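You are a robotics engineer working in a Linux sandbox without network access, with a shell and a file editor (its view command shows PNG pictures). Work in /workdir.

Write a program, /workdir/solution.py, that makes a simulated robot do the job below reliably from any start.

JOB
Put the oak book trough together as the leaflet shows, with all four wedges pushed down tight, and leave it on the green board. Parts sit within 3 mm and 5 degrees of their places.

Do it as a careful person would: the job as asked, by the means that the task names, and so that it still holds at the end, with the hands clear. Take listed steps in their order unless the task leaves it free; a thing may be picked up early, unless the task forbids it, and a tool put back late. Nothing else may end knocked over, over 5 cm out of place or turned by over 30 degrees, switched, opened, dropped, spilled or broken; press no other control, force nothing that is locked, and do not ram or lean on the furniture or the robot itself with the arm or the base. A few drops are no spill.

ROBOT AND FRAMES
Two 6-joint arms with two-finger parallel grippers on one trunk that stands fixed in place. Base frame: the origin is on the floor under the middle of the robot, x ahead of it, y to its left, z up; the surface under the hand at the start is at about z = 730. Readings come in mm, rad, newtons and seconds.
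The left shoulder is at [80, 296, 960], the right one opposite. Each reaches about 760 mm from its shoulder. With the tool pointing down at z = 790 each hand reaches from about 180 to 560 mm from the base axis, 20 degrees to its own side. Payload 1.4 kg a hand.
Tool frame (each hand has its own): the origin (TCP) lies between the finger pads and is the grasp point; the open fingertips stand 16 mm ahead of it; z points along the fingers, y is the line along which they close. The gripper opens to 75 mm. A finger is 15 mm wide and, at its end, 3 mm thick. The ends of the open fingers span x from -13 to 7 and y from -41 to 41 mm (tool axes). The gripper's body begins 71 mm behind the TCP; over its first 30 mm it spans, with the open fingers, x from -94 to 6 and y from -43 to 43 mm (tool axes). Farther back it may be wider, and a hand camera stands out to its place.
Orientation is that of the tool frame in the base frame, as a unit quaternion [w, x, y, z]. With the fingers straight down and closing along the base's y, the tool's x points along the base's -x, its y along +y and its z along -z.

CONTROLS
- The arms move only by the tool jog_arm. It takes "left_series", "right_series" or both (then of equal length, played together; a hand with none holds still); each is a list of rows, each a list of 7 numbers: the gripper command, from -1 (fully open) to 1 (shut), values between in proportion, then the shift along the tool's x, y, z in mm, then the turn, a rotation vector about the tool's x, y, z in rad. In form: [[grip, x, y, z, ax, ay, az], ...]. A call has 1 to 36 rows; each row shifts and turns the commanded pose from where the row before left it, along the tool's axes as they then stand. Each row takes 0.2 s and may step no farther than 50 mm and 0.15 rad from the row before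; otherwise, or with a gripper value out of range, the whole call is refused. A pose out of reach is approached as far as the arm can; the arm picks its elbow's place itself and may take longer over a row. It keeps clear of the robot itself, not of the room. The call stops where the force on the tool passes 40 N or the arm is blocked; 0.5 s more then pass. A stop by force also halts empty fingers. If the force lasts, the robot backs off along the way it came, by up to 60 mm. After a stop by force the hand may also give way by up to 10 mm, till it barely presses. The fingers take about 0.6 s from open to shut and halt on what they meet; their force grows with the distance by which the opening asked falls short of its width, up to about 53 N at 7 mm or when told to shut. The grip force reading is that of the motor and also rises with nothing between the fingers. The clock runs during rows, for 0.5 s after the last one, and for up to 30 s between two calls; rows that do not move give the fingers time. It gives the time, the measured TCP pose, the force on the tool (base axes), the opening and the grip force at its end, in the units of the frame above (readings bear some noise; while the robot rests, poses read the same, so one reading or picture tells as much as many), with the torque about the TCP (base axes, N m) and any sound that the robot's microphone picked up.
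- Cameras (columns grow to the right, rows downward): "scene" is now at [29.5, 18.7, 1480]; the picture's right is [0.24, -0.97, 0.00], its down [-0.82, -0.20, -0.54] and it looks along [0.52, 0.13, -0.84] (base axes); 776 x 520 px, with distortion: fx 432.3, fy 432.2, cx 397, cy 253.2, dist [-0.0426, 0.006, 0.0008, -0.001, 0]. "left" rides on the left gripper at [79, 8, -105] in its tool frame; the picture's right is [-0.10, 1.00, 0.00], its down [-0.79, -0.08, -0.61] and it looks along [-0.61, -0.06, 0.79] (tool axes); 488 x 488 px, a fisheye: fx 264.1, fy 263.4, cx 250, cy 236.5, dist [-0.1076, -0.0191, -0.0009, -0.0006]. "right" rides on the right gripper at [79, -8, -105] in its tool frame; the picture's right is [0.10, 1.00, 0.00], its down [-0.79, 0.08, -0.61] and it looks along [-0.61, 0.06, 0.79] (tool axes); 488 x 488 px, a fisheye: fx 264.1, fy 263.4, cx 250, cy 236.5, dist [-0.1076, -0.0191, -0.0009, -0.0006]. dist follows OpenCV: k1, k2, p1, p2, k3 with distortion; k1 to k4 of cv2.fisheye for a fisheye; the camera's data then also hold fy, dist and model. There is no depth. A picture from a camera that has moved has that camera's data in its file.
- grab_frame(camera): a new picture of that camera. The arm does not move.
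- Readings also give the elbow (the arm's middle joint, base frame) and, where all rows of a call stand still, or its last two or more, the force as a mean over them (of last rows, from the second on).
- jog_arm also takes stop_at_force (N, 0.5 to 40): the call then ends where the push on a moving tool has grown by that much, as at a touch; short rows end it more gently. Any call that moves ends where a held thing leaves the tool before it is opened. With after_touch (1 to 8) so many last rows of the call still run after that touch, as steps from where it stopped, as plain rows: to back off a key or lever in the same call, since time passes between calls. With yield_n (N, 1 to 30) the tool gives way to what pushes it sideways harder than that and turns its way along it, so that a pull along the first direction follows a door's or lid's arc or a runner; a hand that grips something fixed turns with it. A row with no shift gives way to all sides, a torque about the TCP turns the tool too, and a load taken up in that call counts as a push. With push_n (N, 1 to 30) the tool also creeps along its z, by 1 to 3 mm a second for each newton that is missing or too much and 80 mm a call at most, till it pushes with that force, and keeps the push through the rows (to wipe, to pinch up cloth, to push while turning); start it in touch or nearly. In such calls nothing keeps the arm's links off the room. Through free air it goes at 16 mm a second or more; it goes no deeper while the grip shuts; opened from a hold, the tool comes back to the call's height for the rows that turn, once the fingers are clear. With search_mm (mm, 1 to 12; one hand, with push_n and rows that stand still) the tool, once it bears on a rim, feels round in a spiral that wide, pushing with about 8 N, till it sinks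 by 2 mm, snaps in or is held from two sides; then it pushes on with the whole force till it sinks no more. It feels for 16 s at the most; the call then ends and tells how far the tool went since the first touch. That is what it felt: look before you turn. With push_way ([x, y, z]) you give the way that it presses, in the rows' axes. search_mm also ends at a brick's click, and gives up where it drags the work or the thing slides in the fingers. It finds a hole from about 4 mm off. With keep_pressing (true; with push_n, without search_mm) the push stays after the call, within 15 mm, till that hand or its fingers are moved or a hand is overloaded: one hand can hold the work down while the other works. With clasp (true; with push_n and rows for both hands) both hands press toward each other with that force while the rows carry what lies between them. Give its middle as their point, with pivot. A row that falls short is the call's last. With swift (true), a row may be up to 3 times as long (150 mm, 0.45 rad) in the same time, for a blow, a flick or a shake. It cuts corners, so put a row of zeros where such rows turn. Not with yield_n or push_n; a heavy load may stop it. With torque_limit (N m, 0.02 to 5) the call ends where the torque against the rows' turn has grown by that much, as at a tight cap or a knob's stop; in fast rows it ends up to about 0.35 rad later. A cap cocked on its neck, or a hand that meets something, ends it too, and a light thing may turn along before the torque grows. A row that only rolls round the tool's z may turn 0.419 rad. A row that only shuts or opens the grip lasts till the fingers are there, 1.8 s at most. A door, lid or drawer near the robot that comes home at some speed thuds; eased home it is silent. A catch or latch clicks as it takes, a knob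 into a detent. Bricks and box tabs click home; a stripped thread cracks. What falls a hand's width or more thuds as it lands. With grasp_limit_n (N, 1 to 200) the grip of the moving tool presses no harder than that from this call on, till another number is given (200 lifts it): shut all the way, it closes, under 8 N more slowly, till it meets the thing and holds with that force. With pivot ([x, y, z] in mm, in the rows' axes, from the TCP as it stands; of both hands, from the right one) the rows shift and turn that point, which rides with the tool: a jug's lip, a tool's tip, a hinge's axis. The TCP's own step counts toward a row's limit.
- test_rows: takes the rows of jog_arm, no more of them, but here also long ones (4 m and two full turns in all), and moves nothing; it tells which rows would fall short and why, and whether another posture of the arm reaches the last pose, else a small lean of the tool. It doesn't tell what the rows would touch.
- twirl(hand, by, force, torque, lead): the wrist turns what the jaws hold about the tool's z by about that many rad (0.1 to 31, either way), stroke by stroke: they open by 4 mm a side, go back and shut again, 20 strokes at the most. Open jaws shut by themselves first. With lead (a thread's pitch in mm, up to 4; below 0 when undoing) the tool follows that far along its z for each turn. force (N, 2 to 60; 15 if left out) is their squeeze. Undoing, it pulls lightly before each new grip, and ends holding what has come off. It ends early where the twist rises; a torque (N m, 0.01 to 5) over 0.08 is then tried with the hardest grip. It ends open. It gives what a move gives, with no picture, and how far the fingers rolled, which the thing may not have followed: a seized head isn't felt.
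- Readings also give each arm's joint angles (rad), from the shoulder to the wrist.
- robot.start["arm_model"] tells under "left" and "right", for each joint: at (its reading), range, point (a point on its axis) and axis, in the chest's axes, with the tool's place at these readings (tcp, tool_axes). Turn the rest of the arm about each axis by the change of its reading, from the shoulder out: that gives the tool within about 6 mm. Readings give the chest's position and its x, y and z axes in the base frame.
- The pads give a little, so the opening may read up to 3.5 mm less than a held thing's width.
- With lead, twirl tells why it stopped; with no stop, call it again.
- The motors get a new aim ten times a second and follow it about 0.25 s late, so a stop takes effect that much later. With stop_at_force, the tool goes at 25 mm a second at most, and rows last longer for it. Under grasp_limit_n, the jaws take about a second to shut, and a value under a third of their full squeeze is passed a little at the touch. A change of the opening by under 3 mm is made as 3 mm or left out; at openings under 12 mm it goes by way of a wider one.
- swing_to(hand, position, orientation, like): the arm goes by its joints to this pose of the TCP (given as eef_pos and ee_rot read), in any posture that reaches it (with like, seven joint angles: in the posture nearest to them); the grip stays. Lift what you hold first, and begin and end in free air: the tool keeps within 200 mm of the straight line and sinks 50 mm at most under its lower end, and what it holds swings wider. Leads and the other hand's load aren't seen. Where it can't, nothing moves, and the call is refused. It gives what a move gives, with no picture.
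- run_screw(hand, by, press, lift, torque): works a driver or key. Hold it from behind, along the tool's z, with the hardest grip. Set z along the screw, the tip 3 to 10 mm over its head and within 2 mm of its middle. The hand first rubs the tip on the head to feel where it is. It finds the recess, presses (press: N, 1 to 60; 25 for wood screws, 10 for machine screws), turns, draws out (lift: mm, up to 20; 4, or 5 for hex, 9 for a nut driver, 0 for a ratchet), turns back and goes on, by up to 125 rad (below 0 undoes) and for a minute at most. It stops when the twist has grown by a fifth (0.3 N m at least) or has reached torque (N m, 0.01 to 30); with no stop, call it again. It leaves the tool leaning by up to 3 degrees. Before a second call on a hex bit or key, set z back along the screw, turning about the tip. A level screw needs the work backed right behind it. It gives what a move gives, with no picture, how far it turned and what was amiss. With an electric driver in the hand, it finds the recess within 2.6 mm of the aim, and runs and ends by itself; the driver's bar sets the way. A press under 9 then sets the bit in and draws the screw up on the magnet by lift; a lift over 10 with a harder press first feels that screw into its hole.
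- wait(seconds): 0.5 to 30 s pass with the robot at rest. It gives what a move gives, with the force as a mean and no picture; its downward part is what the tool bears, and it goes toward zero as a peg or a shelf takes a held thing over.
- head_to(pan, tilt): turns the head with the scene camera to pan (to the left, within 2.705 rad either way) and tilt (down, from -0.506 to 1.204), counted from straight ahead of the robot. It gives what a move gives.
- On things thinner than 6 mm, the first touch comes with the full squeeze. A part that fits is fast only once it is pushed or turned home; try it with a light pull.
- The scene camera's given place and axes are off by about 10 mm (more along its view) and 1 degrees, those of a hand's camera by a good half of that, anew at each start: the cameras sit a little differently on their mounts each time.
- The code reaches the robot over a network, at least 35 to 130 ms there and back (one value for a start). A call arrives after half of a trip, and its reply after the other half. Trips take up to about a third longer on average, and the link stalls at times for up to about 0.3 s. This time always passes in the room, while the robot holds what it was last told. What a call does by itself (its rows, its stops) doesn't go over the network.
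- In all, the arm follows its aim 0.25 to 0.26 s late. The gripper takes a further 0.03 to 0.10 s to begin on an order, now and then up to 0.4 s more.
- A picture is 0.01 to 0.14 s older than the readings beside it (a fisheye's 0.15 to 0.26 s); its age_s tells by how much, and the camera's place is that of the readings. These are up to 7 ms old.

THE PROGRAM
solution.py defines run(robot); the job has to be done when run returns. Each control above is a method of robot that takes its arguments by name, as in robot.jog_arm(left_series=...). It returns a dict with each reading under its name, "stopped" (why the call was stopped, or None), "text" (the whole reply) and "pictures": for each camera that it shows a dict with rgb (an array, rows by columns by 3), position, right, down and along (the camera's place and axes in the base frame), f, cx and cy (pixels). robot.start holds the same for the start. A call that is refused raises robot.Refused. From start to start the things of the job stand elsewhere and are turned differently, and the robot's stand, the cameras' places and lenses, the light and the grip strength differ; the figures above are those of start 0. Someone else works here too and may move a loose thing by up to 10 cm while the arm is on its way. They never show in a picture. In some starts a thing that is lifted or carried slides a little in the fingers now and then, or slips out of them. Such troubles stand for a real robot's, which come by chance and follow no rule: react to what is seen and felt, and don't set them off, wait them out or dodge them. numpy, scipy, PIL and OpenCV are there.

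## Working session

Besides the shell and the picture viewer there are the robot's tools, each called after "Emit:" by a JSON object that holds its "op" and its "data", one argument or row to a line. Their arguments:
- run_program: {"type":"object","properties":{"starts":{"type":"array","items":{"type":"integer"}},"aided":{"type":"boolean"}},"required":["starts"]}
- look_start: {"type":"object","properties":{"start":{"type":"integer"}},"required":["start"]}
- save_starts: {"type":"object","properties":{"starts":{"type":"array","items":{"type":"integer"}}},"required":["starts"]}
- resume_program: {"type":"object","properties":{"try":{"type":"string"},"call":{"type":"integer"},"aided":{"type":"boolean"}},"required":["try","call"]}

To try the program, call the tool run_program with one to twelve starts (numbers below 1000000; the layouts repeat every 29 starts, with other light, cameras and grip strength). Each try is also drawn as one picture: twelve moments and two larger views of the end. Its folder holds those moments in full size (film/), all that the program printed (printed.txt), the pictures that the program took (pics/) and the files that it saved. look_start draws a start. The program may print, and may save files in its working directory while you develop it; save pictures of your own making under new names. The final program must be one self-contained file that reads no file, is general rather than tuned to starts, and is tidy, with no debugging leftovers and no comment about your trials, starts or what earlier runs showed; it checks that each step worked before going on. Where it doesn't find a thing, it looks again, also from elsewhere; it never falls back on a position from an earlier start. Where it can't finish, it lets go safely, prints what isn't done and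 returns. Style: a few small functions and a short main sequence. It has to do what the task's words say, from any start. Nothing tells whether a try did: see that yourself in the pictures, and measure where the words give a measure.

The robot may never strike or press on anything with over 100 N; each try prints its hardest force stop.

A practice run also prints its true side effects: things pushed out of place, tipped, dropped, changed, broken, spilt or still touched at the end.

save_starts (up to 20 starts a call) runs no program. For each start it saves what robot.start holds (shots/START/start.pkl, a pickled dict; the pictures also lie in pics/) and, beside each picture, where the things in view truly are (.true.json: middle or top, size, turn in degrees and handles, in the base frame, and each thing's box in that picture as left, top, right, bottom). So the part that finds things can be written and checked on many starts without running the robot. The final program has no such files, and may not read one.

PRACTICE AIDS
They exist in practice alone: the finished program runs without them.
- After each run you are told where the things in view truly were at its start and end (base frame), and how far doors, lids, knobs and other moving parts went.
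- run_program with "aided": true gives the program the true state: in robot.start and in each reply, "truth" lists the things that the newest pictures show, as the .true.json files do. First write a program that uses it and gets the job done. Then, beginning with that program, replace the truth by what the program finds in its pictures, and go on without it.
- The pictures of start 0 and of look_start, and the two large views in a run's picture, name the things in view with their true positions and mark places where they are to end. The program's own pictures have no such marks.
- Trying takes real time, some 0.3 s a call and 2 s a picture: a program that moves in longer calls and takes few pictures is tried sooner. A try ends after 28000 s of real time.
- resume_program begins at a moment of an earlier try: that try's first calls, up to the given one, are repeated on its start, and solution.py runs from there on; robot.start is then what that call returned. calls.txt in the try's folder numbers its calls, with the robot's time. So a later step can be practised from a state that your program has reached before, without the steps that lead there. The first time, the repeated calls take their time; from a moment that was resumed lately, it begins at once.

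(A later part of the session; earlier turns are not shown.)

Emit:
{"op": "run_program", "data": {
  "starts": [109,115,118,121,122,123,124,125,126,127,128,129],
  "aided": true
}}

```text
start 109: the program ran to its end; ended at 848 s after 709 calls; force stops 0; side effects: none; picture: runs/039_start109/film.png
truly, at the start (base frame, mm): green board top [492.0, -42.0, 740.0], turned -91.0 degrees; trough shelf middle [527.0, -42.0, 749.0], turned -91.0 degrees; trough rail middle [387.0, -40.0, 762.0], turned -91.0 degrees; trough end middle [525.0, 203.0, 808.0], turned -91.0 degrees; dark wedge middle [427.0, -376.0, 777.0], turned -91.0 degrees; dark wedge middle [467.0, -376.0, 777.0], turned -91.0 degrees; trough end middle [518.0, -287.0, 808.0], turned -91.0 degrees; dark wedge middle [507.0, -377.0, 777.0], turned -91.0 degrees; dark wedge middle [547.0, -377.0, 777.0], turned -91.0 degrees; wedge block middle [487.0, -377.0, 755.0], turned -91.0 degrees; split spindle middle [614.0, -635.0, 812.0], turned -90.0 degrees
truly, at the end (base frame, mm): green board top [492.0, -42.0, 740.0], turned -91.0 degrees; trough shelf middle [388.0, 16.0, 779.0], turned -93.0 degrees; trough rail middle [453.0, 13.0, 845.0], turned -93.0 degrees; trough end middle [414.0, 134.0, 808.0], turned -93.0 degrees; dark wedge middle [394.0, 150.0, 774.0], turned -93.0 degrees; dark wedge middle [460.0, 147.0, 840.0], turned -93.0 degrees; trough end middle [403.0, -104.0, 808.0], turned -93.0 degrees; dark wedge middle [381.0, -118.0, 776.0], turned -93.0 degrees; dark wedge middle [446.0, -122.0, 841.0], turned -93.0 degrees; wedge block middle [480.0, -376.0, 755.0], turned -91.0 degrees; split spindle middle [614.0, -635.0, 812.0], turned -90.0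 degrees; turned knob middle [625.0, -712.0, 923.0], turned -90.0 degrees
The trough is together and wedged.

start 115: the program ran to its end; ended at 949 s after 733 calls; force stops 0; side effects: none; picture: runs/039_start115/film.png
truly, at the start (base frame, mm): green board top [435.0, 4.0, 740.0], turned -89.0 degrees; trough shelf middle [470.0, 4.0, 749.0], turned -89.0 degrees; trough rail middle [330.0, 3.0, 762.0], turned -89.0 degrees; trough end middle [463.0, 249.0, 808.0], turned -89.0 degrees; dark wedge middle [379.0, -332.0, 777.0], turned -89.0 degrees; dark wedge middle [419.0, -331.0, 777.0], turned -89.0 degrees; trough end middle [468.0, -241.0, 808.0], turned -89.0 degrees; dark wedge middle [459.0, -331.0, 777.0], turned -89.0 degrees; dark wedge middle [499.0, -331.0, 777.0], turned -89.0 degrees; wedge block middle [439.0, -331.0, 755.0], turned -89.0 degrees; turned knob middle [575.0, -662.0, 923.0], turned -90.0 degrees; split spindle middle [564.0, -585.0, 812.0], turned -90.0 degrees; split spindle middle [616.0, -585.0, 812.0], turned 10.0 degrees
truly, at the end (base frame, mm): green board top [435.0, 4.0, 740.0], turned -89.0 degrees; trough shelf middle [368.0, 65.0, 779.0], turned -82.0 degrees; trough rail middle [433.0, 74.0, 845.0], turned -82.0 degrees; trough end middle [372.0, 186.0, 808.0], turned -82.0 degrees; dark wedge middle [349.0, 198.0, 774.0], turned -82.0 degrees; dark wedge middle [414.0, 207.0, 840.0], turned -82.0 degrees; trough end middle [406.0, -50.0, 808.0], turned -82.0 degrees; dark wedge middle [387.0, -68.0, 776.0], turned -82.0 degrees; dark wedge middle [452.0, -59.0, 841.0], turned -82.0 degrees; wedge block middle [436.0, -332.0, 755.0], turned -90.0 degrees; split spindle middle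 [564.0, -585.0, 812.0], turned -90.0 degrees; turned knob middle [575.0, -662.0, 923.0], turned -90.0 degrees; split spindle middle [616.0, -585.0, 812.0], turned 10.0 degrees; spindle block middle [590.0, -585.0, 741.0], turned -90.0 degrees; spindle middle [575.0, -710.0, 826.0], turned -90.0 degrees; top rail middle [575.0, -780.0, 896.0], turned -90.0 degrees
The trough is together and wedged.

start 118: the program ran to its end; ended at 920 s after 685 calls; force stops 0; side effects: none; picture: runs/039_start118/film.png
truly, at the start (base frame, mm): green board top [438.0, 33.0, 740.0], turned -89.0 degrees; trough shelf middle [473.0, 34.0, 749.0], turned -89.0 degrees; trough rail middle [333.0, 31.0, 762.0], turned -89.0 degrees; trough end middle [462.0, 279.0, 808.0], turned -89.0 degrees; dark wedge middle [387.0, -303.0, 777.0], turned -89.0 degrees; dark wedge middle [427.0, -302.0, 777.0], turned -89.0 degrees; trough end middle [474.0, -211.0, 808.0], turned -89.0 degrees; dark wedge middle [467.0, -301.0, 777.0], turned -89.0 degrees; dark wedge middle [507.0, -300.0, 777.0], turned -89.0 degrees; turned knob middle [575.0, -612.0, 923.0], turned -90.0 degrees; split spindle middle [564.0, -535.0, 812.0], turned -90.0 degrees; book trough parts board middle [438.0, 33.0, 735.0], turned -89.0 degrees; spindle middle [575.0, -660.0, 826.0], turned -90.0 degrees; top rail middle [575.0, -730.0, 896.0], turned -90.0 degrees; spindle middle [575.0, -707.0, 826.0], turned -90.0 degrees; split spindle middle [616.0, -535.0, 812.0], turned 10.0 degrees
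truly, at the end (base frame, mm): green board top [438.0, 33.0, 740.0], turned -89.0 degrees; trough shelf middle [372.0, 108.0, 779.0], turned -82.0 degrees; trough rail middle [437.0, 117.0, 845.0], turned -82.0 degrees; trough end middle [376.0, 229.0, 808.0], turned -82.0 degrees; dark wedge middle [353.0, 241.0, 775.0], turned -82.0 degrees; dark wedge middle [418.0, 250.0, 840.0], turned -82.0 degrees; trough end middle [410.0, -7.0, 808.0], turned -82.0 degrees; dark wedge middle [391.0, -25.0, 776.0], turned -82.0 degrees; dark wedge middle [456.0, -16.0, 841.0], turned -82.0 degrees; wedge block middle [445.0, -301.0, 755.0], turned -88.0 degrees; turned knob middle [575.0, -612.0, 923.0], turned -90.0 degrees; split spindle middle [564.0, -535.0, 812.0], turned -90.0 degrees; split spindle middle [616.0, -535.0, 812.0], turned 10.0 degrees; spindle middle [575.0, -660.0, 826.0], turned -90.0 degrees; spindle block middle [590.0, -535.0, 741.0], turned -90.0 degrees; top rail middle [575.0, -730.0, 896.0], turned -90.0 degrees
The trough is together and wedged.

start 121: the program ran to its end; ended at 835 s after 645 calls; force stops 0; side effects: none; picture: runs/039_start121/film.png
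truly, at the start (base frame, mm): green board top [437.0, -40.0, 740.0], turned -89.0 degrees; trough shelf middle [472.0, -39.0, 749.0], turned -89.0 degrees; trough rail middle [332.0, -41.0, 762.0], turned -89.0 degrees; trough end middle [463.0, 206.0, 808.0], turned -89.0 degrees; dark wedge middle [383.0, -376.0, 777.0], turned -89.0 degrees; dark wedge middle [423.0, -375.0, 777.0], turned -89.0 degrees; trough end middle [471.0, -284.0, 808.0], turned -89.0 degrees; dark wedge middle [463.0, -374.0, 777.0], turned -89.0 degrees; dark wedge middle [503.0, -374.0, 777.0], turned -89.0 degrees; book trough parts board middle [437.0, -40.0, 735.0], turned -89.0 degrees; wedge block middle [443.0, -375.0, 755.0], turned -89.0 degrees; split spindle middle [564.0, -635.0, 812.0], turned -90.0 degrees; turned knob middle [575.0, -712.0, 923.0], turned -90.0 degrees; spindle middle [575.0, -760.0, 826.0], turned -90.0 degrees; split spindle middle [616.0, -635.0, 812.0], turned 10.0 degrees; spindle block middle [590.0, -635.0, 741.0], turned -90.0 degrees
truly, at the end (base frame, mm): trough shelf middle [422.0, 34.0, 779.0], turned -90.0 degrees; trough rail middle [488.0, 34.0, 845.0], turned -90.0 degrees; trough end middle [443.0, 153.0, 808.0], turned -90.0 degrees; dark wedge middle [422.0, 168.0, 774.0], turned -90.0 degrees; dark wedge middle [487.0, 169.0, 840.0], turned -90.0 degrees; trough end middle [443.0, -85.0, 808.0], turned -90.0 degrees; dark wedge middle [423.0, -100.0, 776.0], turned -90.0 degrees; dark wedge middle [488.0, -100.0, 841.0], turned -90.0 degrees; wedge block middle [441.0, -378.0, 755.0], turned -90.0 degrees; split spindle middle [564.0, -635.0, 812.0], turned -90.0 degrees; turned knob middle [575.0, -712.0, 923.0], turned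 -90.0 degrees; split spindle middle [616.0, -635.0, 812.0], turned 10.0 degrees
The trough is together and wedged.

start 122: the program ran to its end; ended at 203 s after 114 calls; force stops 0; side effects: none; picture: runs/039_start122/film.png
truly, at the start (base frame, mm): green board top [397.0, 122.0, 740.0], turned -90.0 degrees; trough shelf middle [432.0, 122.0, 749.0], turned -90.0 degrees; trough rail middle [292.0, 122.0, 762.0], turned -90.0 degrees; trough end middle [427.0, 367.0, 808.0], turned -90.0 degrees; dark wedge middle [338.0, -213.0, 777.0], turned -90.0 degrees; dark wedge middle [378.0, -213.0, 777.0], turned -90.0 degrees; trough end middle [428.0, -123.0, 808.0], turned -90.0 degrees; dark wedge middle [418.0, -213.0, 777.0], turned -90.0 degrees; dark wedge middle [458.0, -213.0, 777.0], turned -90.0 degrees; turned knob middle [525.0, -512.0, 923.0], turned -90.0 degrees; spindle middle [525.0, -560.0, 826.0], turned -90.0 degrees; top rail middle [525.0, -630.0, 896.0], turned -90.0 degrees; split spindle middle [514.0, -435.0, 812.0], turned -90.0 degrees; spindle middle [525.0, -607.0, 826.0], turned -90.0 degrees; spindle middle [525.0, -654.0, 826.0], turned -90.0 degrees; split spindle middle [566.0, -435.0, 812.0], turned 10.0 degrees
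truly, at the end (base frame, mm): green board top [397.0, 122.0, 740.0], turned -90.0 degrees; trough shelf middle [201.0, 51.0, 743.0], turned -100.0 degrees; trough rail middle [292.0, 122.0, 762.0], turned -90.0 degrees; trough end middle [396.0, 291.0, 808.0], turned -80.0 degrees; dark wedge middle [338.0, -213.0, 777.0], turned -90.0 degrees; dark wedge middle [378.0, -213.0, 777.0], turned -90.0 degrees; trough end middle [428.0, -123.0, 808.0], turned -90.0 degrees; dark wedge middle [418.0, -213.0, 777.0], turned -90.0 degrees; dark wedge middle [458.0, -213.0, 777.0], turned -90.0 degrees; turned knob middle [525.0, -512.0, 923.0], turned -90.0 degrees; split spindle middle [514.0, -435.0, 812.0], turned -90.0 degrees; book trough parts board middle [397.0, 122.0, 735.0], turned -90.0 degrees; spindle middle [525.0, -560.0, 826.0], turned -90.0 degrees; top rail middle [525.0, -630.0, 896.0], turned -90.0 degrees; spindle middle [525.0, -607.0, 826.0], turned -90.0 degrees; split spindle middle [566.0, -435.0, 812.0], turned 10.0 degrees
While putting the shelf on: the arm was stopped: stopped in row 4 (right hand): the held thing left the tool; the commanded pose is now the measured one
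While putting the shelf on: the arm was stopped: stopped in row 5 (right hand): the held thing left the tool; the commanded pose is now the measured one
While putting the shelf on: the right hand cannot get at the shelf
While putting the shelf on: the right hand cannot get at the shelf
While putting the shelf on: the right hand cannot get at the shelf
While putting the shelf on: the right hand cannot get at the shelf
cap

start 123: the program ran to its end; ended at 966 s after 787 calls; force stops 0; side effects: none; picture: runs/039_start123/film.png
truly, at the start (base frame, mm): green board top [435.0, 4.0, 740.0], turned -89.0 degrees; trough shelf middle [470.0, 5.0, 749.0], turned -89.0 degrees; trough rail middle [330.0, 2.0, 762.0], turned -89.0 degrees; trough end middle [460.0, 250.0, 808.0], turned -89.0 degrees; dark wedge middle [381.0, -332.0, 777.0], turned -89.0 degrees; dark wedge middle [421.0, -331.0, 777.0], turned -89.0 degrees; trough end middle [469.0, -240.0, 808.0], turned -89.0 degrees; dark wedge middle [461.0, -330.0, 777.0], turned -89.0 degrees; dark wedge middle [501.0, -330.0, 777.0], turned -89.0 degrees; book trough parts board middle [435.0, 4.0, 735.0], turned -89.0 degrees; wedge block middle [441.0, -331.0, 755.0], turned -89.0 degrees; split spindle middle [564.0, -585.0, 812.0], turned -90.0 degrees; turned knob middle [575.0, -662.0, 923.0], turned -90.0 degrees; split spindle middle [616.0, -585.0, 812.0], turned 10.0 degrees; spindle middle [575.0, -710.0, 826.0], turned -90.0 degrees; spindle block middle [590.0, -585.0, 741.0], turned -90.0 degrees
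truly, at the end (base frame, mm): trough shelf middle [383.0, 82.0, 779.0], turned -83.0 degrees; trough rail middle [449.0, 90.0, 845.0], turned -83.0 degrees; trough end middle [390.0, 203.0, 808.0], turned -83.0 degrees; dark wedge middle [368.0, 216.0, 774.0], turned -83.0 degrees; dark wedge middle [433.0, 223.0, 840.0], turned -84.0 degrees; trough end middle [418.0, -34.0, 808.0], turned -83.0 degrees; dark wedge middle [398.0, -51.0, 776.0], turned -83.0 degrees; dark wedge middle [464.0, -44.0, 841.0], turned -83.0 degrees; wedge block middle [442.0, -330.0, 755.0], turned -89.0 degrees; split spindle middle [564.0, -585.0, 812.0], turned -90.0 degrees; turned knob middle [575.0, -662.0, 923.0], turned -90.0 degrees; split spindle middle [616.0, -585.0, 812.0], turned 10.0 degrees; spindle block middle [590.0, -585.0, 741.0], turned -90.0 degrees; spindle middle [575.0, -710.0, 826.0], turned -90.0 degrees
While putting the end on: the end has slid in the right hand
The trough is together and wedged.

start 124: the program ran to its end; ended at 36 s after 22 calls; force stops 0; side effects: none; picture: runs/039_start124/film.png
truly, at the start (base frame, mm): green board top [532.0, 78.0, 740.0], turned -90.0 degrees; trough shelf middle [567.0, 78.0, 749.0], turned -90.0 degrees; trough rail middle [427.0, 79.0, 762.0], turned -90.0 degrees; trough end middle [563.0, 323.0, 808.0], turned -90.0 degrees; dark wedge middle [470.0, -256.0, 777.0], turned -90.0 degrees; dark wedge middle [510.0, -257.0, 777.0], turned -90.0 degrees; trough end middle [561.0, -167.0, 808.0], turned -90.0 degrees; dark wedge middle [550.0, -257.0, 777.0], turned -90.0 degrees; dark wedge middle [590.0, -257.0, 777.0], turned -90.0 degrees; wedge block middle [530.0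, -257.0, 755.0], turned -90.0 degrees; turned knob middle [675.0, -562.0, 923.0], turned -90.0 degrees; split spindle middle [664.0, -485.0, 812.0], turned -90.0 degrees
truly, at the end (base frame, mm): green board top [532.0, 78.0, 740.0], turned -90.0 degrees; trough shelf middle [567.0, 78.0, 749.0], turned -90.0 degrees; trough rail middle [427.0, 79.0, 762.0], turned -90.0 degrees; trough end middle [563.0, 323.0, 808.0], turned -90.0 degrees; dark wedge middle [470.0, -256.0, 777.0], turned -90.0 degrees; dark wedge middle [510.0, -257.0, 777.0], turned -90.0 degrees; trough end middle [561.0, -167.0, 808.0], turned -90.0 degrees; dark wedge middle [550.0, -257.0, 777.0], turned -90.0 degrees; dark wedge middle [590.0, -257.0, 777.0], turned -90.0 degrees; wedge block middle [530.0, -257.0, 755.0], turned -90.0 degrees; turned knob middle [675.0, -562.0, 923.0], turned -90.0 degrees; split spindle middle [664.0, -485.0, 812.0], turned -90.0 degrees
While putting the shelf on: the left hand cannot reach its place
While putting the shelf on: the left hand cannot reach its place
While putting the shelf on: the left hand cannot reach its place
While putting the shelf on: the left hand cannot reach its place
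While putting the shelf on: the left hand cannot reach its place
While putting the shelf on: the left hand cannot reach its place
cap

start 125: the program ran to its end; ended at 857 s after 664 calls; force stops 0; side effects: none; picture: runs/039_start125/film.png
truly, at the start (base frame, mm): green board top [424.0, 134.0, 740.0], turned -89.0 degrees; trough shelf middle [459.0, 135.0, 749.0], turned -89.0 degrees; trough rail middle [319.0, 132.0, 762.0], turned -89.0 degrees; trough end middle [449.0, 380.0, 808.0], turned -89.0 degrees; dark wedge middle [371.0, -202.0, 777.0], turned -89.0 degrees; dark wedge middle [411.0, -201.0, 777.0], turned -89.0 degrees; trough end middle [459.0, -110.0, 808.0], turned -89.0 degrees; dark wedge middle [451.0, -200.0, 777.0], turned -89.0 degrees; dark wedge middle [491.0, -199.0, 777.0], turned -89.0 degrees; book trough parts board middle [424.0, 134.0, 735.0], turned -89.0 degrees; turned knob middle [575.0, -562.0, 923.0], turned -90.0 degrees; split spindle middle [564.0, -485.0, 812.0], turned -90.0 degrees; wedge block middle [431.0, -201.0, 755.0], turned -89.0 degrees; spindle middle [575.0, -610.0, 826.0], turned -90.0 degrees; split spindle middle [616.0, -485.0, 812.0], turned 10.0 degrees; top rail middle [575.0, -680.0, 896.0], turned -90.0 degrees
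truly, at the end (base frame, mm): green board top [424.0, 134.0, 740.0], turned -89.0 degrees; trough shelf middle [332.0, 95.0, 779.0], turned -80.0 degrees; trough rail middle [396.0, 107.0, 845.0], turned -80.0 degrees; trough end middle [331.0, 216.0, 808.0], turned -80.0 degrees; dark wedge middle [307.0, 228.0, 775.0], turned -80.0 degrees; dark wedge middle [372.0, 240.0, 840.0], turned -80.0 degrees; trough end middle [374.0, -18.0, 808.0], turned -80.0 degrees; dark wedge middle [356.0, -37.0, 776.0], turned -80.0 degrees; dark wedge middle [420.0, -25.0, 841.0], turned -80.0 degrees; turned knob middle [575.0, -562.0, 923.0], turned -90.0 degrees; split spindle middle [564.0, -485.0, 812.0], turned -90.0 degrees; wedge block middle [430.0, -206.0, 755.0], turned -96.0 degrees; spindle middle [575.0, -610.0, 826.0], turned -90.0 degrees; split spindle middle [616.0, -485.0, 812.0], turned 10.0 degrees; top rail middle [575.0, -680.0, 896.0], turned -90.0 degrees; spindle middle [575.0, -657.0, 826.0], turned -90.0 degrees
The trough is together and wedged.

start 126: the program ran to its end; ended at 1141 s after 945 calls; force stops 0; side effects: none; picture: runs/039_start126/film.png
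truly, at the start (base frame, mm): green board top [437.0, 39.0, 740.0], turned -89.0 degrees; trough shelf middle [472.0, 40.0, 749.0], turned -89.0 degrees; trough rail middle [332.0, 38.0, 762.0], turned -89.0 degrees; trough end middle [464.0, 285.0, 808.0], turned -89.0 degrees; dark wedge middle [381.0, -297.0, 777.0], turned -89.0 degrees; dark wedge middle [421.0, -296.0, 777.0], turned -89.0 degrees; trough end middle [470.0, -205.0, 808.0], turned -89.0 degrees; dark wedge middle [461.0, -296.0, 777.0], turned -89.0 degrees; dark wedge middle [501.0, -295.0, 777.0], turned -89.0 degrees; wedge block middle [441.0, -296.0, 755.0], turned -89.0 degrees; turned knob middle [575.0, -662.0, 923.0], turned -90.0 degrees; split spindle middle [564.0, -585.0, 812.0], turned -90.0 degrees; split spindle middle [616.0, -585.0, 812.0], turned 10.0 degrees; spindle middle [575.0, -709.0, 826.0], turned -90.0 degrees; spindle block middle [590.0, -585.0, 741.0], turned -90.0 degrees
truly, at the end (base frame, mm): trough shelf middle [374.0, 90.0, 779.0], turned -80.0 degrees; trough rail middle [439.0, 101.0, 845.0], turned -80.0 degrees; trough end middle [374.0, 210.0, 808.0], turned -80.0 degrees; dark wedge middle [350.0, 222.0, 774.0], turned -80.0 degrees; dark wedge middle [415.0, 234.0, 840.0], turned -80.0 degrees; trough end middle [416.0, -24.0, 808.0], turned -80.0 degrees; dark wedge middle [398.0, -43.0, 775.0], turned -80.0 degrees; dark wedge middle [463.0, -31.0, 841.0], turned -80.0 degrees; wedge block middle [440.0, -297.0, 755.0], turned -90.0 degrees; split spindle middle [564.0, -585.0, 812.0], turned -90.0 degrees; turned knob middle [575.0, -662.0, 923.0], turned -90.0 degrees; split spindle middle [616.0, -585.0, 812.0], turned 10.0 degrees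; spindle block middle [590.0, -585.0, 741.0], turned -90.0 degrees; spindle middle [575.0, -709.0, 826.0], turned -90.0 degrees
While putting the shelf on: the shelf does not enter
The trough is together and wedged.

start 127: the program ran to its end; ended at 913 s after 732 calls; force stops 0; side effects: none; picture: runs/039_start127/film.png
truly, at the start (base frame, mm): green board top [530.0, 100.0, 740.0], turned -90.0 degrees; trough shelf middle [565.0, 100.0, 749.0], turned -90.0 degrees; trough rail middle [425.0, 100.0, 762.0], turned -90.0 degrees; trough end middle [560.0, 345.0, 808.0], turned -90.0 degrees; dark wedge middle [470.0, -235.0, 777.0], turned -90.0 degrees; dark wedge middle [510.0, -235.0, 777.0], turned -90.0 degrees; trough end middle [560.0, -145.0, 808.0], turned -90.0 degrees; dark wedge middle [550.0, -235.0, 777.0], turned -90.0 degrees; dark wedge middle [590.0, -235.0, 777.0], turned -90.0 degrees; book trough parts board middle [530.0, 100.0, 735.0], turned -90.0 degrees; turned knob middle [675.0, -562.0, 923.0], turned -90.0 degrees; split spindle middle [664.0, -485.0, 812.0], turned -90.0 degrees; spindle middle [675.0, -610.0, 826.0], turned -90.0 degrees; top rail middle [675.0, -680.0, 896.0], turned -90.0 degrees; spindle middle [675.0, -657.0, 826.0], turned -90.0 degrees; wedge block middle [530.0, -235.0, 755.0], turned -90.0 degrees
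truly, at the end (base frame, mm): green board top [530.0, 100.0, 740.0], turned -90.0 degrees; trough shelf middle [409.0, 44.0, 779.0], turned -91.0 degrees; trough rail middle [475.0, 43.0, 845.0], turned -91.0 degrees; trough end middle [432.0, 162.0, 808.0], turned -91.0 degrees; dark wedge middle [411.0, 178.0, 775.0], turned -91.0 degrees; dark wedge middle [477.0, 177.0, 840.0], turned -91.0 degrees; trough end middle [428.0, -76.0, 808.0], turned -91.0 degrees; dark wedge middle [406.0, -91.0, 776.0], turned -91.0 degrees; dark wedge middle [472.0, -92.0, 842.0], turned -91.0 degrees; wedge block middle [523.0, -236.0, 755.0], turned -90.0 degrees; turned knob middle [675.0, -562.0, 923.0], turned -90.0 degrees; split spindle middle [664.0, -485.0, 812.0], turned -90.0 degrees
The trough is together and wedged.

start 128: the program ran to its end; ended at 1019 s after 778 calls; force stops 0; side effects: none; picture: runs/039_start128/film.png
truly, at the start (base frame, mm): green board top [442.0, -38.0, 740.0], turned -91.0 degrees; trough shelf middle [477.0, -38.0, 749.0], turned -91.0 degrees; trough rail middle [337.0, -36.0, 762.0], turned -91.0 degrees; trough end middle [476.0, 207.0, 808.0], turned -91.0 degrees; dark wedge middle [377.0, -372.0, 777.0], turned -91.0 degrees; dark wedge middle [417.0, -373.0, 777.0], turned -91.0 degrees; trough end middle [468.0, -283.0, 808.0], turned -91.0 degrees; dark wedge middle [457.0, -373.0, 777.0], turned -91.0 degrees; dark wedge middle [497.0, -374.0, 777.0], turned -91.0 degrees; book trough parts board middle [442.0, -38.0, 735.0], turned -91.0 degrees; turned knob middle [575.0, -662.0, 923.0], turned -90.0 degrees; wedge block middle [437.0, -373.0, 755.0], turned -91.0 degrees; split spindle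 middle [564.0, -585.0, 812.0], turned -90.0 degrees; spindle middle [575.0, -710.0, 826.0], turned -90.0 degrees; top rail middle [575.0, -780.0, 896.0], turned -90.0 degrees; split spindle middle [616.0, -585.0, 812.0], turned 10.0 degrees
truly, at the end (base frame, mm): trough shelf middle [393.0, 39.0, 779.0], turned -91.0 degrees; trough rail middle [459.0, 38.0, 845.0], turned -91.0 degrees; trough end middle [417.0, 158.0, 808.0], turned -91.0 degrees; dark wedge middle [396.0, 174.0, 774.0], turned 89.0 degrees; dark wedge middle [462.0, 172.0, 840.0], turned -91.0 degrees; trough end middle [411.0, -80.0, 808.0], turned -91.0 degrees; dark wedge middle [390.0, -95.0, 776.0], turned -91.0 degrees; dark wedge middle [455.0, -97.0, 841.0], turned -91.0 degrees; wedge block middle [439.0, -369.0, 755.0], turned -91.0 degrees; split spindle middle [564.0, -585.0, 812.0], turned -90.0 degrees; turned knob middle [575.0, -662.0, 923.0], turned -90.0 degrees; split spindle middle [616.0, -585.0, 812.0], turned 10.0 degrees; spindle block middle [590.0, -585.0, 741.0], turned -90.0 degrees; spindle middle [575.0, -710.0, 826.0], turned -90.0 degrees
While wedging the shelf on the left: the wedge has slid in the right hand
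While wedging the rail on the right: the wedge does not go down
The trough is together and wedged.

start 129: the program ran to its end; ended at 857 s after 686 calls; force stops 0; side effects: none; picture: runs/039_start129/film.png
truly, at the start (base frame, mm): green board top [433.0, 46.0, 740.0], turned -90.0 degrees; trough shelf middle [468.0, 46.0, 749.0], turned -90.0 degrees; trough rail middle [328.0, 45.0, 762.0], turned -90.0 degrees; trough end middle [462.0, 291.0, 808.0], turned -90.0 degrees; dark wedge middle [376.0, -290.0, 777.0], turned -90.0 degrees; dark wedge middle [416.0, -290.0, 777.0], turned -90.0 degrees; trough end middle [465.0, -199.0, 808.0], turned -90.0 degrees; dark wedge middle [456.0, -289.0, 777.0], turned -90.0 degrees; dark wedge middle [496.0, -289.0, 777.0], turned -90.0 degrees; wedge block middle [436.0, -289.0, 755.0], turned -90.0 degrees; book trough parts board middle [433.0, 46.0, 735.0], turned -90.0 degrees; split spindle middle [564.0, -485.0, 812.0], turned -90.0 degrees; split spindle middle [616.0, -485.0, 812.0], turned 10.0 degrees; turned knob middle [575.0, -562.0, 923.0], turned -90.0 degrees; spindle block middle [590.0, -485.0, 741.0], turned -90.0 degrees
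truly, at the end (base frame, mm): trough shelf middle [369.0, 105.0, 779.0], turned -81.0 degrees; trough rail middle [434.0, 115.0, 845.0], turned -81.0 degrees; trough end middle [371.0, 226.0, 808.0], turned -81.0 degrees; dark wedge middle [348.0, 238.0, 774.0], turned -81.0 degrees; dark wedge middle [412.0, 248.0, 840.0], turned -81.0 degrees; trough end middle [409.0, -9.0, 808.0], turned -81.0 degrees; dark wedge middle [390.0, -28.0, 776.0], turned -81.0 degrees; dark wedge middle [455.0, -17.0, 841.0], turned -81.0 degrees; wedge block middle [432.0, -292.0, 755.0], turned -90.0 degrees; turned knob middle [575.0, -562.0, 923.0], turned -90.0 degrees; split spindle middle [564.0, -485.0, 812.0], turned -90.0 degrees; spindle middle [575.0, -610.0, 826.0], turned -90.0 degrees; split spindle middle [616.0, -485.0, 812.0], turned 10.0 degrees; top rail middle [575.0, -680.0, 896.0], turned -90.0 degrees; spindle middle [575.0, -657.0, 826.0], turned -90.0 degrees; spindle block middle [590.0, -485.0, 741.0], turned -90.0 degrees
While wedging the shelf on the left: the arm was stopped: stopped in row 5 (right hand): the held thing left the tool; the commanded pose is now the measured one
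The trough is together and wedged.
```

```bash
cd /workdir; cut -c1-190 runs/039_start124/log.txt | head -40; echo; cut -c1-190 runs/039_start122/log.txt | head -120
```

```text
park left hand
park right hand
search shelf
    found True 0.98 [575.96  80.89 749.     0.     0.     0.21]
search rail
    found True 0.99 [435.54  80.42 762.     0.     0.     0.17]
search end
    found True 0.96 [570.49 326.49 740.     0.     0.     0.41]
search end
    found True 0.94 [ 571.94 -164.41  740.      0.      0.      0.01]
search block
    found True 0.98 [ 542.35 -254.85  740.      0.      0.      0.  ]
join shelf
  choose best_grasp [   0.    -50.      9.   -104.09  104.09   37.89] -0.77 (0.0s)
  choose best_grasp [  0.     0.     9.   104.09 104.09 -37.89] -0.01 (0.0s)
  choose best_grasp [   0.    -50.      9.   -104.09  104.09   37.89] -0.77 (0.0s)
take left hand shelf
  choose come_near  1.00 (0.0s)
PRINT While putting the shelf on: the left hand cannot reach its place
recover False
park left hand
park right hand
find_again
join shelf
  choose best_grasp [   0.    -50.      9.   -104.09  104.09   37.89] -0.77 (0.0s)
  choose best_grasp [  0.     0.     9.   104.09 104.09 -37.89] -0.01 (0.0s)
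  choose best_grasp [   0.    -50.      9.   -104.09  104.09   37.89] -0.77 (0.0s)
take left hand shelf
  choose come_near  1.00 (0.0s)
PRINT While putting the shelf on: the left hand cannot reach its place
recover False
park left hand
park right hand
find_again
join shelf
  choose best_grasp [   0.    -50.      9.   -104.09  104.09   37.89] -0.78 (0.0s)
  choose best_grasp [  0.     0.     9.   104.09 104.09 -37.89] -0.01 (0.0s)
  choose best_grasp [   0.    -50.      9.   -104.09  104.09   37.89] -0.78 (0.0s)
take left hand shelf
  choose come_near  1.00 (0.0s)

park left hand
park right hand
search shelf
    found True 1.00 [432.3  130.94 749.     0.     0.     0.92]
search rail
    found True 0.99 [291.94 128.68 762.     0.     0.     0.87]
search end
    found True 0.94 [ 431.31 -114.65  740.      0.      0.      0.63]
search end
    found True 0.99 [423.33 376.01 740.     0.     0.     1.26]
search block
    found True 0.98 [ 402.6  -205.36  740.      0.      0.      0.93]
join shelf
  choose best_grasp [   0.    -25.      9.   -104.09  104.09   37.89] 1.00 (0.0s)
take right hand shelf
  choose come_near  1.00 (0.0s)
  look 0 t=31 (0.2s) 0.94 r[ 6.7 -1.1 -2.5 -1.4 -0.7 -0.4] s0.99/205 r0.85/129 e0.92/150
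  look 1 t=34 (0.2s) 0.98 r[ 0.7 -0.6  0.4  0.   0.  -0.2] s0.99/202 r1.00/61 e0.97/147
  look 2 t=39 (0.2s) 0.97 r[ 0.1  0.1 -0.1  0.1  0.   0.1] s0.97/160 r1.00/53 e0.95/134
lift right hand 25
  look 3 t=42 (0.2s) 0.99 r[ 0.1 -0.4 -1.6 -0.   0.2  0. ] s0.99/154 r1.00/64 e0.98/109
  choose best_grasp [-18.   0.  98.   0. 145.   0.] 1.00 (0.0s)
take left hand end
  choose come_near  1.00 (0.0s)
  look 4 t=48 (0.2s) 0.94 l[ 0.5 -1.1 -1.9  0.3  0.  -0. ] s0.95/133 e0.36/22 e0.99/150
  look 5 t=51 (0.2s) 0.98 l[ 0.5  0.3 -0.9  0.  -0.  -0.3] s0.99/137 r1.00/33 e0.99/175
  look 6 t=55 (0.2s) 0.99 l[ 0.4  1.   0.1 -0.1  0.2  0.2] s1.00/132 e0.96/136
  look 7 t=59 (0.2s) 0.99 l[ 0.3  0.   0.  -0.1 -0.   0. ] s0.99/130 e0.99/148
bring_together shelf
  choose bring_together [423.97 350.18 740.     0.     0.     0.9 ] 0.60 (2.2s)
lift left hand 8
  look 8 t=64 (0.2s) 0.95 l[-0.5  0.1 -0.3  0.   0.1 -0. ] s0.98/129 e0.90/174
  look 9 t=66 (0.2s) 0.98 l[-0.2  0.1 -0.2 -0.   0.1  0. ] s0.99/148 e0.96/178
  look 10 t=69 (0.2s) 0.98 l[ 0.3  0.1  1.   0.1 -0.2 -0. ] s0.99/146 e0.96/178
PRINT While putting the shelf on: the arm was stopped: stopped in row 4 (right hand): the held thing left the tool; the commanded pose is now the measured one
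recover False
park right hand
set_aside left hand
release left hand
  look 11 t=86 (0.3s) 0.87 l[-1.  -4.   2.6  0.2  0.5  0.2] s0.71/161 e0.89/19 e0.90/197
park left hand
find_again
search shelf
    found True 0.96 [403.41 152.99 748.83  -0.19  -0.     1.2 ]
join shelf
  choose best_grasp [   0.    -25.      9.   -111.63  111.63   27.83] 1.00 (0.0s)
take right hand shelf
  choose come_near  1.00 (0.0s)
  look 12 t=99 (0.3s) 0.93 r[-1.8  1.8  1.   0.2 -0.3  0.3] s0.98/228 r1.00/128 e0.74/118
  look 13 t=102 (0.2s) 0.91 r[-0.8  1.   0.1  0.2  0.1  0.3] s0.99/232 r0.72/113 e0.90/92
  look 14 t=106 (0.2s) 0.99 r[ 1.3  0.1 -0.2  0.1  0.2  0.3] s1.00/215 r1.00/57 e0.96/57
lift right hand 25
  look 15 t=110 (0.2s) 0.92 r[-0.2 -0.5 -0.9 -0.1  0.1  0. ] s0.99/211 r0.75/109 e0.93/44
  choose best_grasp [-18.   0.  98.   0. 145.   0.] 1.00 (0.0s)
take left hand end
  choose come_near  1.00 (0.0s)
  look 16 t=115 (0.2s) 0.96 l[-0.4 -0.7  1.1  0.  -0.   0.2] s0.97/145 e0.33/15 e0.99/142
  look 17 t=118 (0.4s) 0.97 l[-1.9 -0.5 -0.5 -0.1 -0.1 -0.2] s0.97/154 r1.00/43 e0.99/175
  look 18 t=121 (0.2s) 0.96 l[-0.   1.7 -0.6  0.   0.   0.2] s0.98/157 e0.92/145
  look 19 t=126 (0.2s) 0.98 l[ 0.5  0.1 -0.9  0.  -0.1 -0. ] s0.99/163 e0.94/136
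bring_together shelf
  choose bring_together [379.92 289.48 740.     0.     0.    10.9 ] 0.68 (2.2s)
  choose make_way  1.00 (0.1s)
lift left hand 8
  look 20 t=134 (0.2s) 0.99 l[ 0.4 -0.5 -0.3 -0.  -0.1 -0.3] e0.97/107
  look 21 t=136 (0.5s) 0.96 l[-0.1  0.4 -0.6  0.3  0.   0.3] s0.96/74 r1.00/45 e0.91/178
  look 22 t=141 (0.2s) 0.96 l[ 0.2  0.3  0.3  0.1 -0.2  0.2] s0.97/69 r1.00/37 e0.92/179
  choose travel  0.72 (2.5s)
PRINT While putting the shelf on: the arm was stopped: stopped in row 5 (right hand): the held thing left the tool; the commanded pose is now the measured one
recover False
park right hand
set_aside left hand
release left hand
  look 23 t=156 (0.2s) 0.90 l[-1.8 -2.4  0.9 -0.2  0.2 -0.4] r1.00/18 e0.81/195
park left hand
find_again
search shelf
    found False 0.00 [238.16  17.47 755.79  -2.37   0.69   3.39]
  choose viewpoints [ 274.3   327.83  930.      1.34 -170.      0.12] 1.00 (0.0s)
  look 24 t=166 (0.8s) 0.90 l[ 5.6  3.8 -1.2 -0.5 -0.8  0.6] s0.88/117 r0.96/158 e0.81/100 e0.72/92 b0.76/25 w1.00/12
search shelf
    found True 0.84 [199.64  54.61 754.06  -2.76   2.06  -9.43]
join shelf
  choose best_grasp [   0.    -25.      9.   -119.27  119.27   15.7 ] -4.11 (0.0s)
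  choose best_grasp [  0.     0.     9.   104.09 104.09 -37.89] -3.34 (0.0s)
  choose best_grasp [   0.    -25.      9.   -119.27  119.27   15.7 ] -4.11 (0.0s)
PRINT While putting the shelf on: the right hand cannot get at the shelf
recover True
park left hand
park right hand
find_again
search shelf
    found False 0.00 [203.42  55.55 754.08  -2.78   1.99  -7.86]
  choose viewpoints [ 274.3   327.83  930.      1.34 -170.      0.12] 1.00 (0.0s)
  look 25 t=179 (0.5s) 0.91 l[-0.2 -0.  -0.1 -0.  -0.2  0. ] s0.89/115 r0.92/162 e0.84/98 e0.88/98 b0.62/26 w1.00/12
search shelf
    found True 0.87 [199.24  54.56 753.9   -2.92   1.77  -9.47]
join shelf
  choose best_grasp [   0.    -25.      9.   -119.27  119.27   15.7 ] -4.18 (0.0s)
  choose best_grasp [  0.     0.     9.   104.09 104.09 -37.89] -3.37 (0.0s)
  choose best_grasp [   0.    -25.      9.   -119.27  119.27   15.7 ] -4.18 (0.0s)
PRINT While putting the shelf on: the right hand cannot get at the shelf
recover True
park left hand
park right hand
find_again
search shelf
    found False 0.00 [203.6   55.71 753.93  -2.94   1.71  -7.91]
  choose viewpoints [ 274.3   327.83  930.      1.34 -170.      0.12] 1.00 (0.0s)
  look 26 t=191 (0.3s) 0.90 l[ 0.2 -0.6 -0.2  0.1  0.  -0.1] s0.88/113 r0.93/160 e0.79/98 e0.87/99 b0.81/27 w1.00/12
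search shelf
    found True 0.88 [199.36  54.53 753.81  -2.86   1.67  -9.64]
join shelf
  choose best_grasp [   0.    -25.      9.   -119.27  119.27   15.7 ] -4.19 (0.0s)
  choose best_grasp [  0.     0.     9.   104.09 104.09 -37.89] -3.28 (0.0s)
  choose best_grasp [   0.    -25.      9.   -119.27  119.27   15.7 ] -4.19 (0.0s)
PRINT While putting the shelf on: the right hand cannot get at the shelf
recover True
park left hand
park right hand
```

View /workdir/runs/039_start122/film.png

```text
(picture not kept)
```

```bash
cd /workdir; cat dev/dry.py | head -90; grep "^right" runs/039_start122/joints.txt | awk '($2>38 && $2<75)||($2>104 && $2<146){print $2,$15,$16,$17,$21,$22}' | awk '{printf "%s; ", $0} END{print ""}' | cut -c1-3000
```

```text
# ideal-robot dry run: checks the planning for reach and collisions
exec(open('/workdir/dev/lib.py').read())
exec(compile(open('/workdir/src/z_main.py').read(),'z_main','exec'))
B=pickle.load(open('/workdir/dev/boards.pkl','rb'))
V=len(sys.argv)==2
_print=print
def print(*a,**k):
    if a[0] in('Stopped:',) or str(a[0]).startswith(('While','Not done')): S['w'].append(' '.join(map(str,a)).upper())
    elif not str(a[0]).startswith('The trough'): _print(*a,**k)
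class Dry:
    Refused=KeyError
    def __init__(s,k): s.start=pickle.load(open('/workdir/shots/%d/start.pkl'%k,'rb'))
S={}
def setq(h,q):
    h.q=np.array(q); h.place(h.pose_at(h.q))
    for s,f in h.fingers.items(): f.place(h.T@shift(y=s*h.opening/2))
def ctx():
    f=sys._getframe(2); n=[]
    while f:
        if f.f_code.co_name not in('glide','follow','<module>','run','<lambda>','settle','dry','assemble','fasten','supply_wedge'): n.append(f.f_code.co_name)
        f=f.f_back
    return '/'.join(n[::-1])
def reach(h,path): return min(min(joints_for(h.side,links(h.side,q)[-1])[1],(q-LOW).min(),(HIGH-q).min()) for q in path)
def follow(h,path):
    b=S['b']; c=ctx(); S['t']+=0.2*len(path)+0.9
    m=reach(h,path)
    skip=[]
    contact=not c.endswith('travel')
    if contact and h.load: skip=list(h.load.family())
    g=min(clearance(b,h,h.pose_at(q),skip=skip,alone=contact and 'hand_over' in c) for q in path)
    if V: print('  %-50s %s n=%d reach %.2f gap %.1f'%(c,h.side[0],len(path),m,g),show(h.pose_at(path[-1]))[:3].round())
    if m<0.055: S['w'].append('%s %s reach %.2f'%(c,h.side[0],m))
    if g<(0.5 if c.endswith(('drive','release','take')) else 2.5 if contact else 4) and not (c.endswith('release') and len(path)==1) and not c.endswith('draw_wedge/take'): S['w'].append('%s %s gap %.1f'%(c,h.side[0],g))
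    setq(h,path[-1])
    if 'event' in S: S['event'](b,h,c)
Hand.follow=follow
def play(aims):
  for h,path in aims.items():
    S['t']+=0.2*len(path)+0.7; m=reach(h,path)
    g=min((TRUNK.distance(c)-r).min() for c,r in (h.balls(links(h.side,q)[-1],h.opening) for q in path))
    if m<0.02 or g<3: S['w'].append('push %s reach %.2f trunk %.0f'%(h.side[0],m,g))
def glide(goals,step):
    for h,T in goals.items(): follow(h,[h.joints(P)[0] for P in between(h.T,T,step)])
_push=push
def push(hs,p,f,sway=0):
    _push(hs,p,f,sway)
    if sway: h=hs[0]; setq(h,h.joints(pose(4*f/norm(f))@h.T)[0])
def settle(h,T,*a,**k): S['t']+=2; follow(h,[h.joints(T)[0]])
Hand.settle=settle
def setop(h,mm):
    f=sys._getframe(1); S['t']+=1.2
    h.opening=max(mm,width_at(f.f_locals['part'],f.f_locals['grasp'])-1) if f.f_code.co_name=='take' else min(mm,75); setq(h,h.q)
Hand.set_opening=setop
def look(b,*hands):
    b.relink(); S['t']+=0.7; S['p']+=len(hands); b.views=[None]
    for p in b.parts: p.found,p.in_view=1,50
    if b.ends[1] in b.joints and not b.left.load and not b.right.load:
        e=b.ends[0]; mo=flat(e.T)@inv(e.T); root=e.lineage()[-1]; root.place(mo@root.T); b.ends[1].place(e.T@seat_of('end'))
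    return 1
Bench.look=look
def gauge(b,w): pass
def find_again(b): b.lost=[]; rejoin(b)
def survey(b):
    S['b']=b; T=B[S['k']]; b.board.place(T)
    for p,P in zip(b.parts,(shift(35,0,9),shift(-105,0,22),shift(30,245),shift(30,-245),shift(0,-335))): p.place(T@P)
    for h in b.hands: setq(h,h.joints(shift(290,440*h.sign,1000)@tool(-45*h.sign,25))[0])
    if 'tweak' in S: S['tweak'](b)
_choose=choose
def choose(o,r):
    x=_choose(o,r); c=sys._getframe(1).f_code.co_name
    if sys._getframe(2).f_code.co_name=='ratings': return x
    if V: print('   choose',c,'%.2f'%x[1],show(inv(S['b'].board.T)@(x[0][0] if c=='hand_over' else x[0])).round() if c not in('best_grasp','travel','make_way','come_near') else (S['b'].left.pose_at(x[0])[2,3] if 0 else ''))
    if x[1]<0.5 and c!='best_grasp': S['w'].append('choose %s %.2f'%(c,x[1]))
    return x
_take=take
def take(b,h,p,g):
    if p.name=='rail': S['pitch']=round(np.degrees(np.arccos(-(p.T@g)[2,2])))
    _take(b,h,p,g)
def dry(k):
    S.update(k=k,t=0,p=0,w=[]); t=time.time()
    run(Dry(k))
    _print(k,B[k][:2,3].round(),'t=%d pics=%d cpu=%d rail %s'%(S['t'],S['p'],time.time()-t,S.get('pitch')),'; '.join(dict.fromkeys(S['w'])),flush=True)
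if __name__=='__main__':
    for k in (map(int,sys.argv[1:]) if sys.argv[1:] else range(29)): dry(k)
38.9 0.5 0.5 -0.2 75.1 0.0; 40.5 2.0 1.2 0.2 57.6 60.0; 42.2 0.9 0.6 -4.1 57.6 60.1; 46.2 1.0 0.8 -3.4 57.6 59.7; 47.5 0.3 -0.1 -3.2 57.6 59.6; 49.6 0.0 0.3 -4.1 57.6 60.0; 50.8 0.8 0.3 -3.9 57.6 59.7; 52.6 0.5 0.8 -2.8 57.6 60.2; 53.6 1.4 1.2 -3.3 57.6 59.8; 54.6 0.5 0.4 -3.6 57.6 60.0; 57.0 0.8 0.9 -3.4 57.6 59.9; 57.9 0.5 0.2 -3.1 57.6 59.5; 58.9 0.8 1.3 -2.8 57.6 60.1; 60.5 1.3 -0.1 -4.2 57.6 59.4; 64.2 -0.3 0.4 -3.6 57.6 60.0; 65.9 0.2 1.0 -3.2 57.6 59.8; 67.7 1.2 0.2 -3.3 57.6 60.0; 68.9 1.1 0.9 -3.8 57.6 60.1; 70.6 0.6 1.0 -1.9 47.5 0.1; 71.9 -0.2 0.0 0.0 0.0 46.4; 73.2 -1.6 -1.6 -0.2 14.0 0.0; 104.5 -1.5 -1.8 0.9 74.9 0.1; 105.5 1.2 1.1 1.0 74.9 0.2; 106.4 2.6 3.2 0.4 74.9 0.0; 108.0 3.1 3.6 0.8 57.6 60.3; 109.8 0.5 0.9 -3.5 57.6 59.9; 114.0 0.7 1.9 -4.0 57.6 60.4; 115.3 1.9 2.8 -3.3 57.6 60.7; 117.1 3.3 4.5 -3.2 57.6 60.1; 118.2 3.4 3.5 -2.8 57.6 60.2; 120.4 3.7 3.9 -2.6 57.6 60.0; 121.4 3.7 3.2 -3.8 57.6 59.8; 123.9 3.2 2.5 -2.9 57.6 60.0; 124.9 3.0 2.7 -3.5 57.6 60.2; 125.8 3.5 2.6 -2.8 57.6 60.2; 127.5 3.2 3.3 -3.0 57.6 60.1; 132.9 1.6 1.7 -2.8 57.6 60.3; 134.2 1.3 2.0 -2.2 57.6 60.2; 136.4 0.5 1.4 -2.5 57.6 60.2; 138.9 1.8 1.9 -1.9 57.6 59.9; 140.9 2.2 1.7 -3.7 57.6 59.8; 145.8 -0.1 0.8 0.0 0.0 46.0; 
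```

```bash
cd /workdir; for d in runs/02[5-9]_* runs/03*_*; do [ -f $d/printed.txt ] || continue; n=$(grep -c "left the tool" $d/printed.txt); if [ $n -gt 0 ]; then echo "$d $(grep 'left the tool' $d/printed.txt | sed 's/While //; s/: the arm.*(\(.*\) hand).*/ \1/' | tr '\n' ';') -> $(tail -1 $d/printed.txt | cut -c1-40)"; fi; done; ls -d runs/02[5-9]_* runs/03*_* | cut -c6-8 | uniq -c | tr '\n' ' '
```

```text
runs/030_start42 wedging the shelf on the left: the right hand was stopped: stopped in row 6 (right hand): the held thing left the tool; the commanded pose is now the measured one; -> Not done: putting the shelf on; wedging 
runs/030_start43 putting the rail on: the right hand was stopped: stopped in row 6 (right hand): the held thing left the tool; the commanded pose is now the measured one; -> cap
runs/030_start47 putting the end on: the right hand was stopped: stopped in row 5 (right hand): the held thing left the tool; the commanded pose is now the measured one; -> cap
runs/030_start51 wedging the shelf on the left: the right hand was stopped: stopped in row 5 (right hand): the held thing left the tool; the commanded pose is now the measured one; -> Not done: wedging the shelf on the left;
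runs/033_start84 putting the shelf on right; -> The trough is together and wedged.
runs/034_start85 wedging the shelf on the left: the arm was stopped: the held thing left the tool; -> Not done: wedging the shelf on the left;
runs/034_start86 wedging the shelf on the left: the arm was stopped: the held thing left the tool; -> Not done: wedging the shelf on the left;
runs/034_start88 wedging the shelf on the left: the arm was stopped: the held thing left the tool; -> cap
runs/034_start89 wedging the shelf on the left: the arm was stopped: the held thing left the tool; -> cap
runs/034_start90 wedging the shelf on the left: the arm was stopped: the held thing left the tool; -> cap
runs/034_start91 putting the shelf on right;wedging the shelf on the left: the arm was stopped: the held thing left the tool; -> cap
runs/034_start92 wedging the shelf on the left: the arm was stopped: the held thing left the tool; -> Not done: wedging the shelf on the left;
runs/034_start93 wedging the shelf on the left: the arm was stopped: the held thing left the tool; -> Not done: wedging the shelf on the left;
runs/034_start94 wedging the shelf on the left: the arm was stopped: the held thing left the tool; -> Not done: wedging the shelf on the left;
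runs/034_start96 wedging the shelf on the left: the arm was stopped: the held thing left the tool; -> Not done: wedging the shelf on the left;
runs/037_start101 putting the shelf on right; -> The trough is together and wedged.
runs/037_start104 putting the shelf on right; -> The trough is together and wedged.
runs/039_start122 putting the shelf on right;putting the shelf on right; -> cap
runs/039_start129 wedging the shelf on the left right; -> The trough is together and wedged.
      1 025      12 026      12 027       1 028      12 029      12 030       2 031       4 032      12 033      12 034       1 035       1 036      12 037      12 038      12 039 
```

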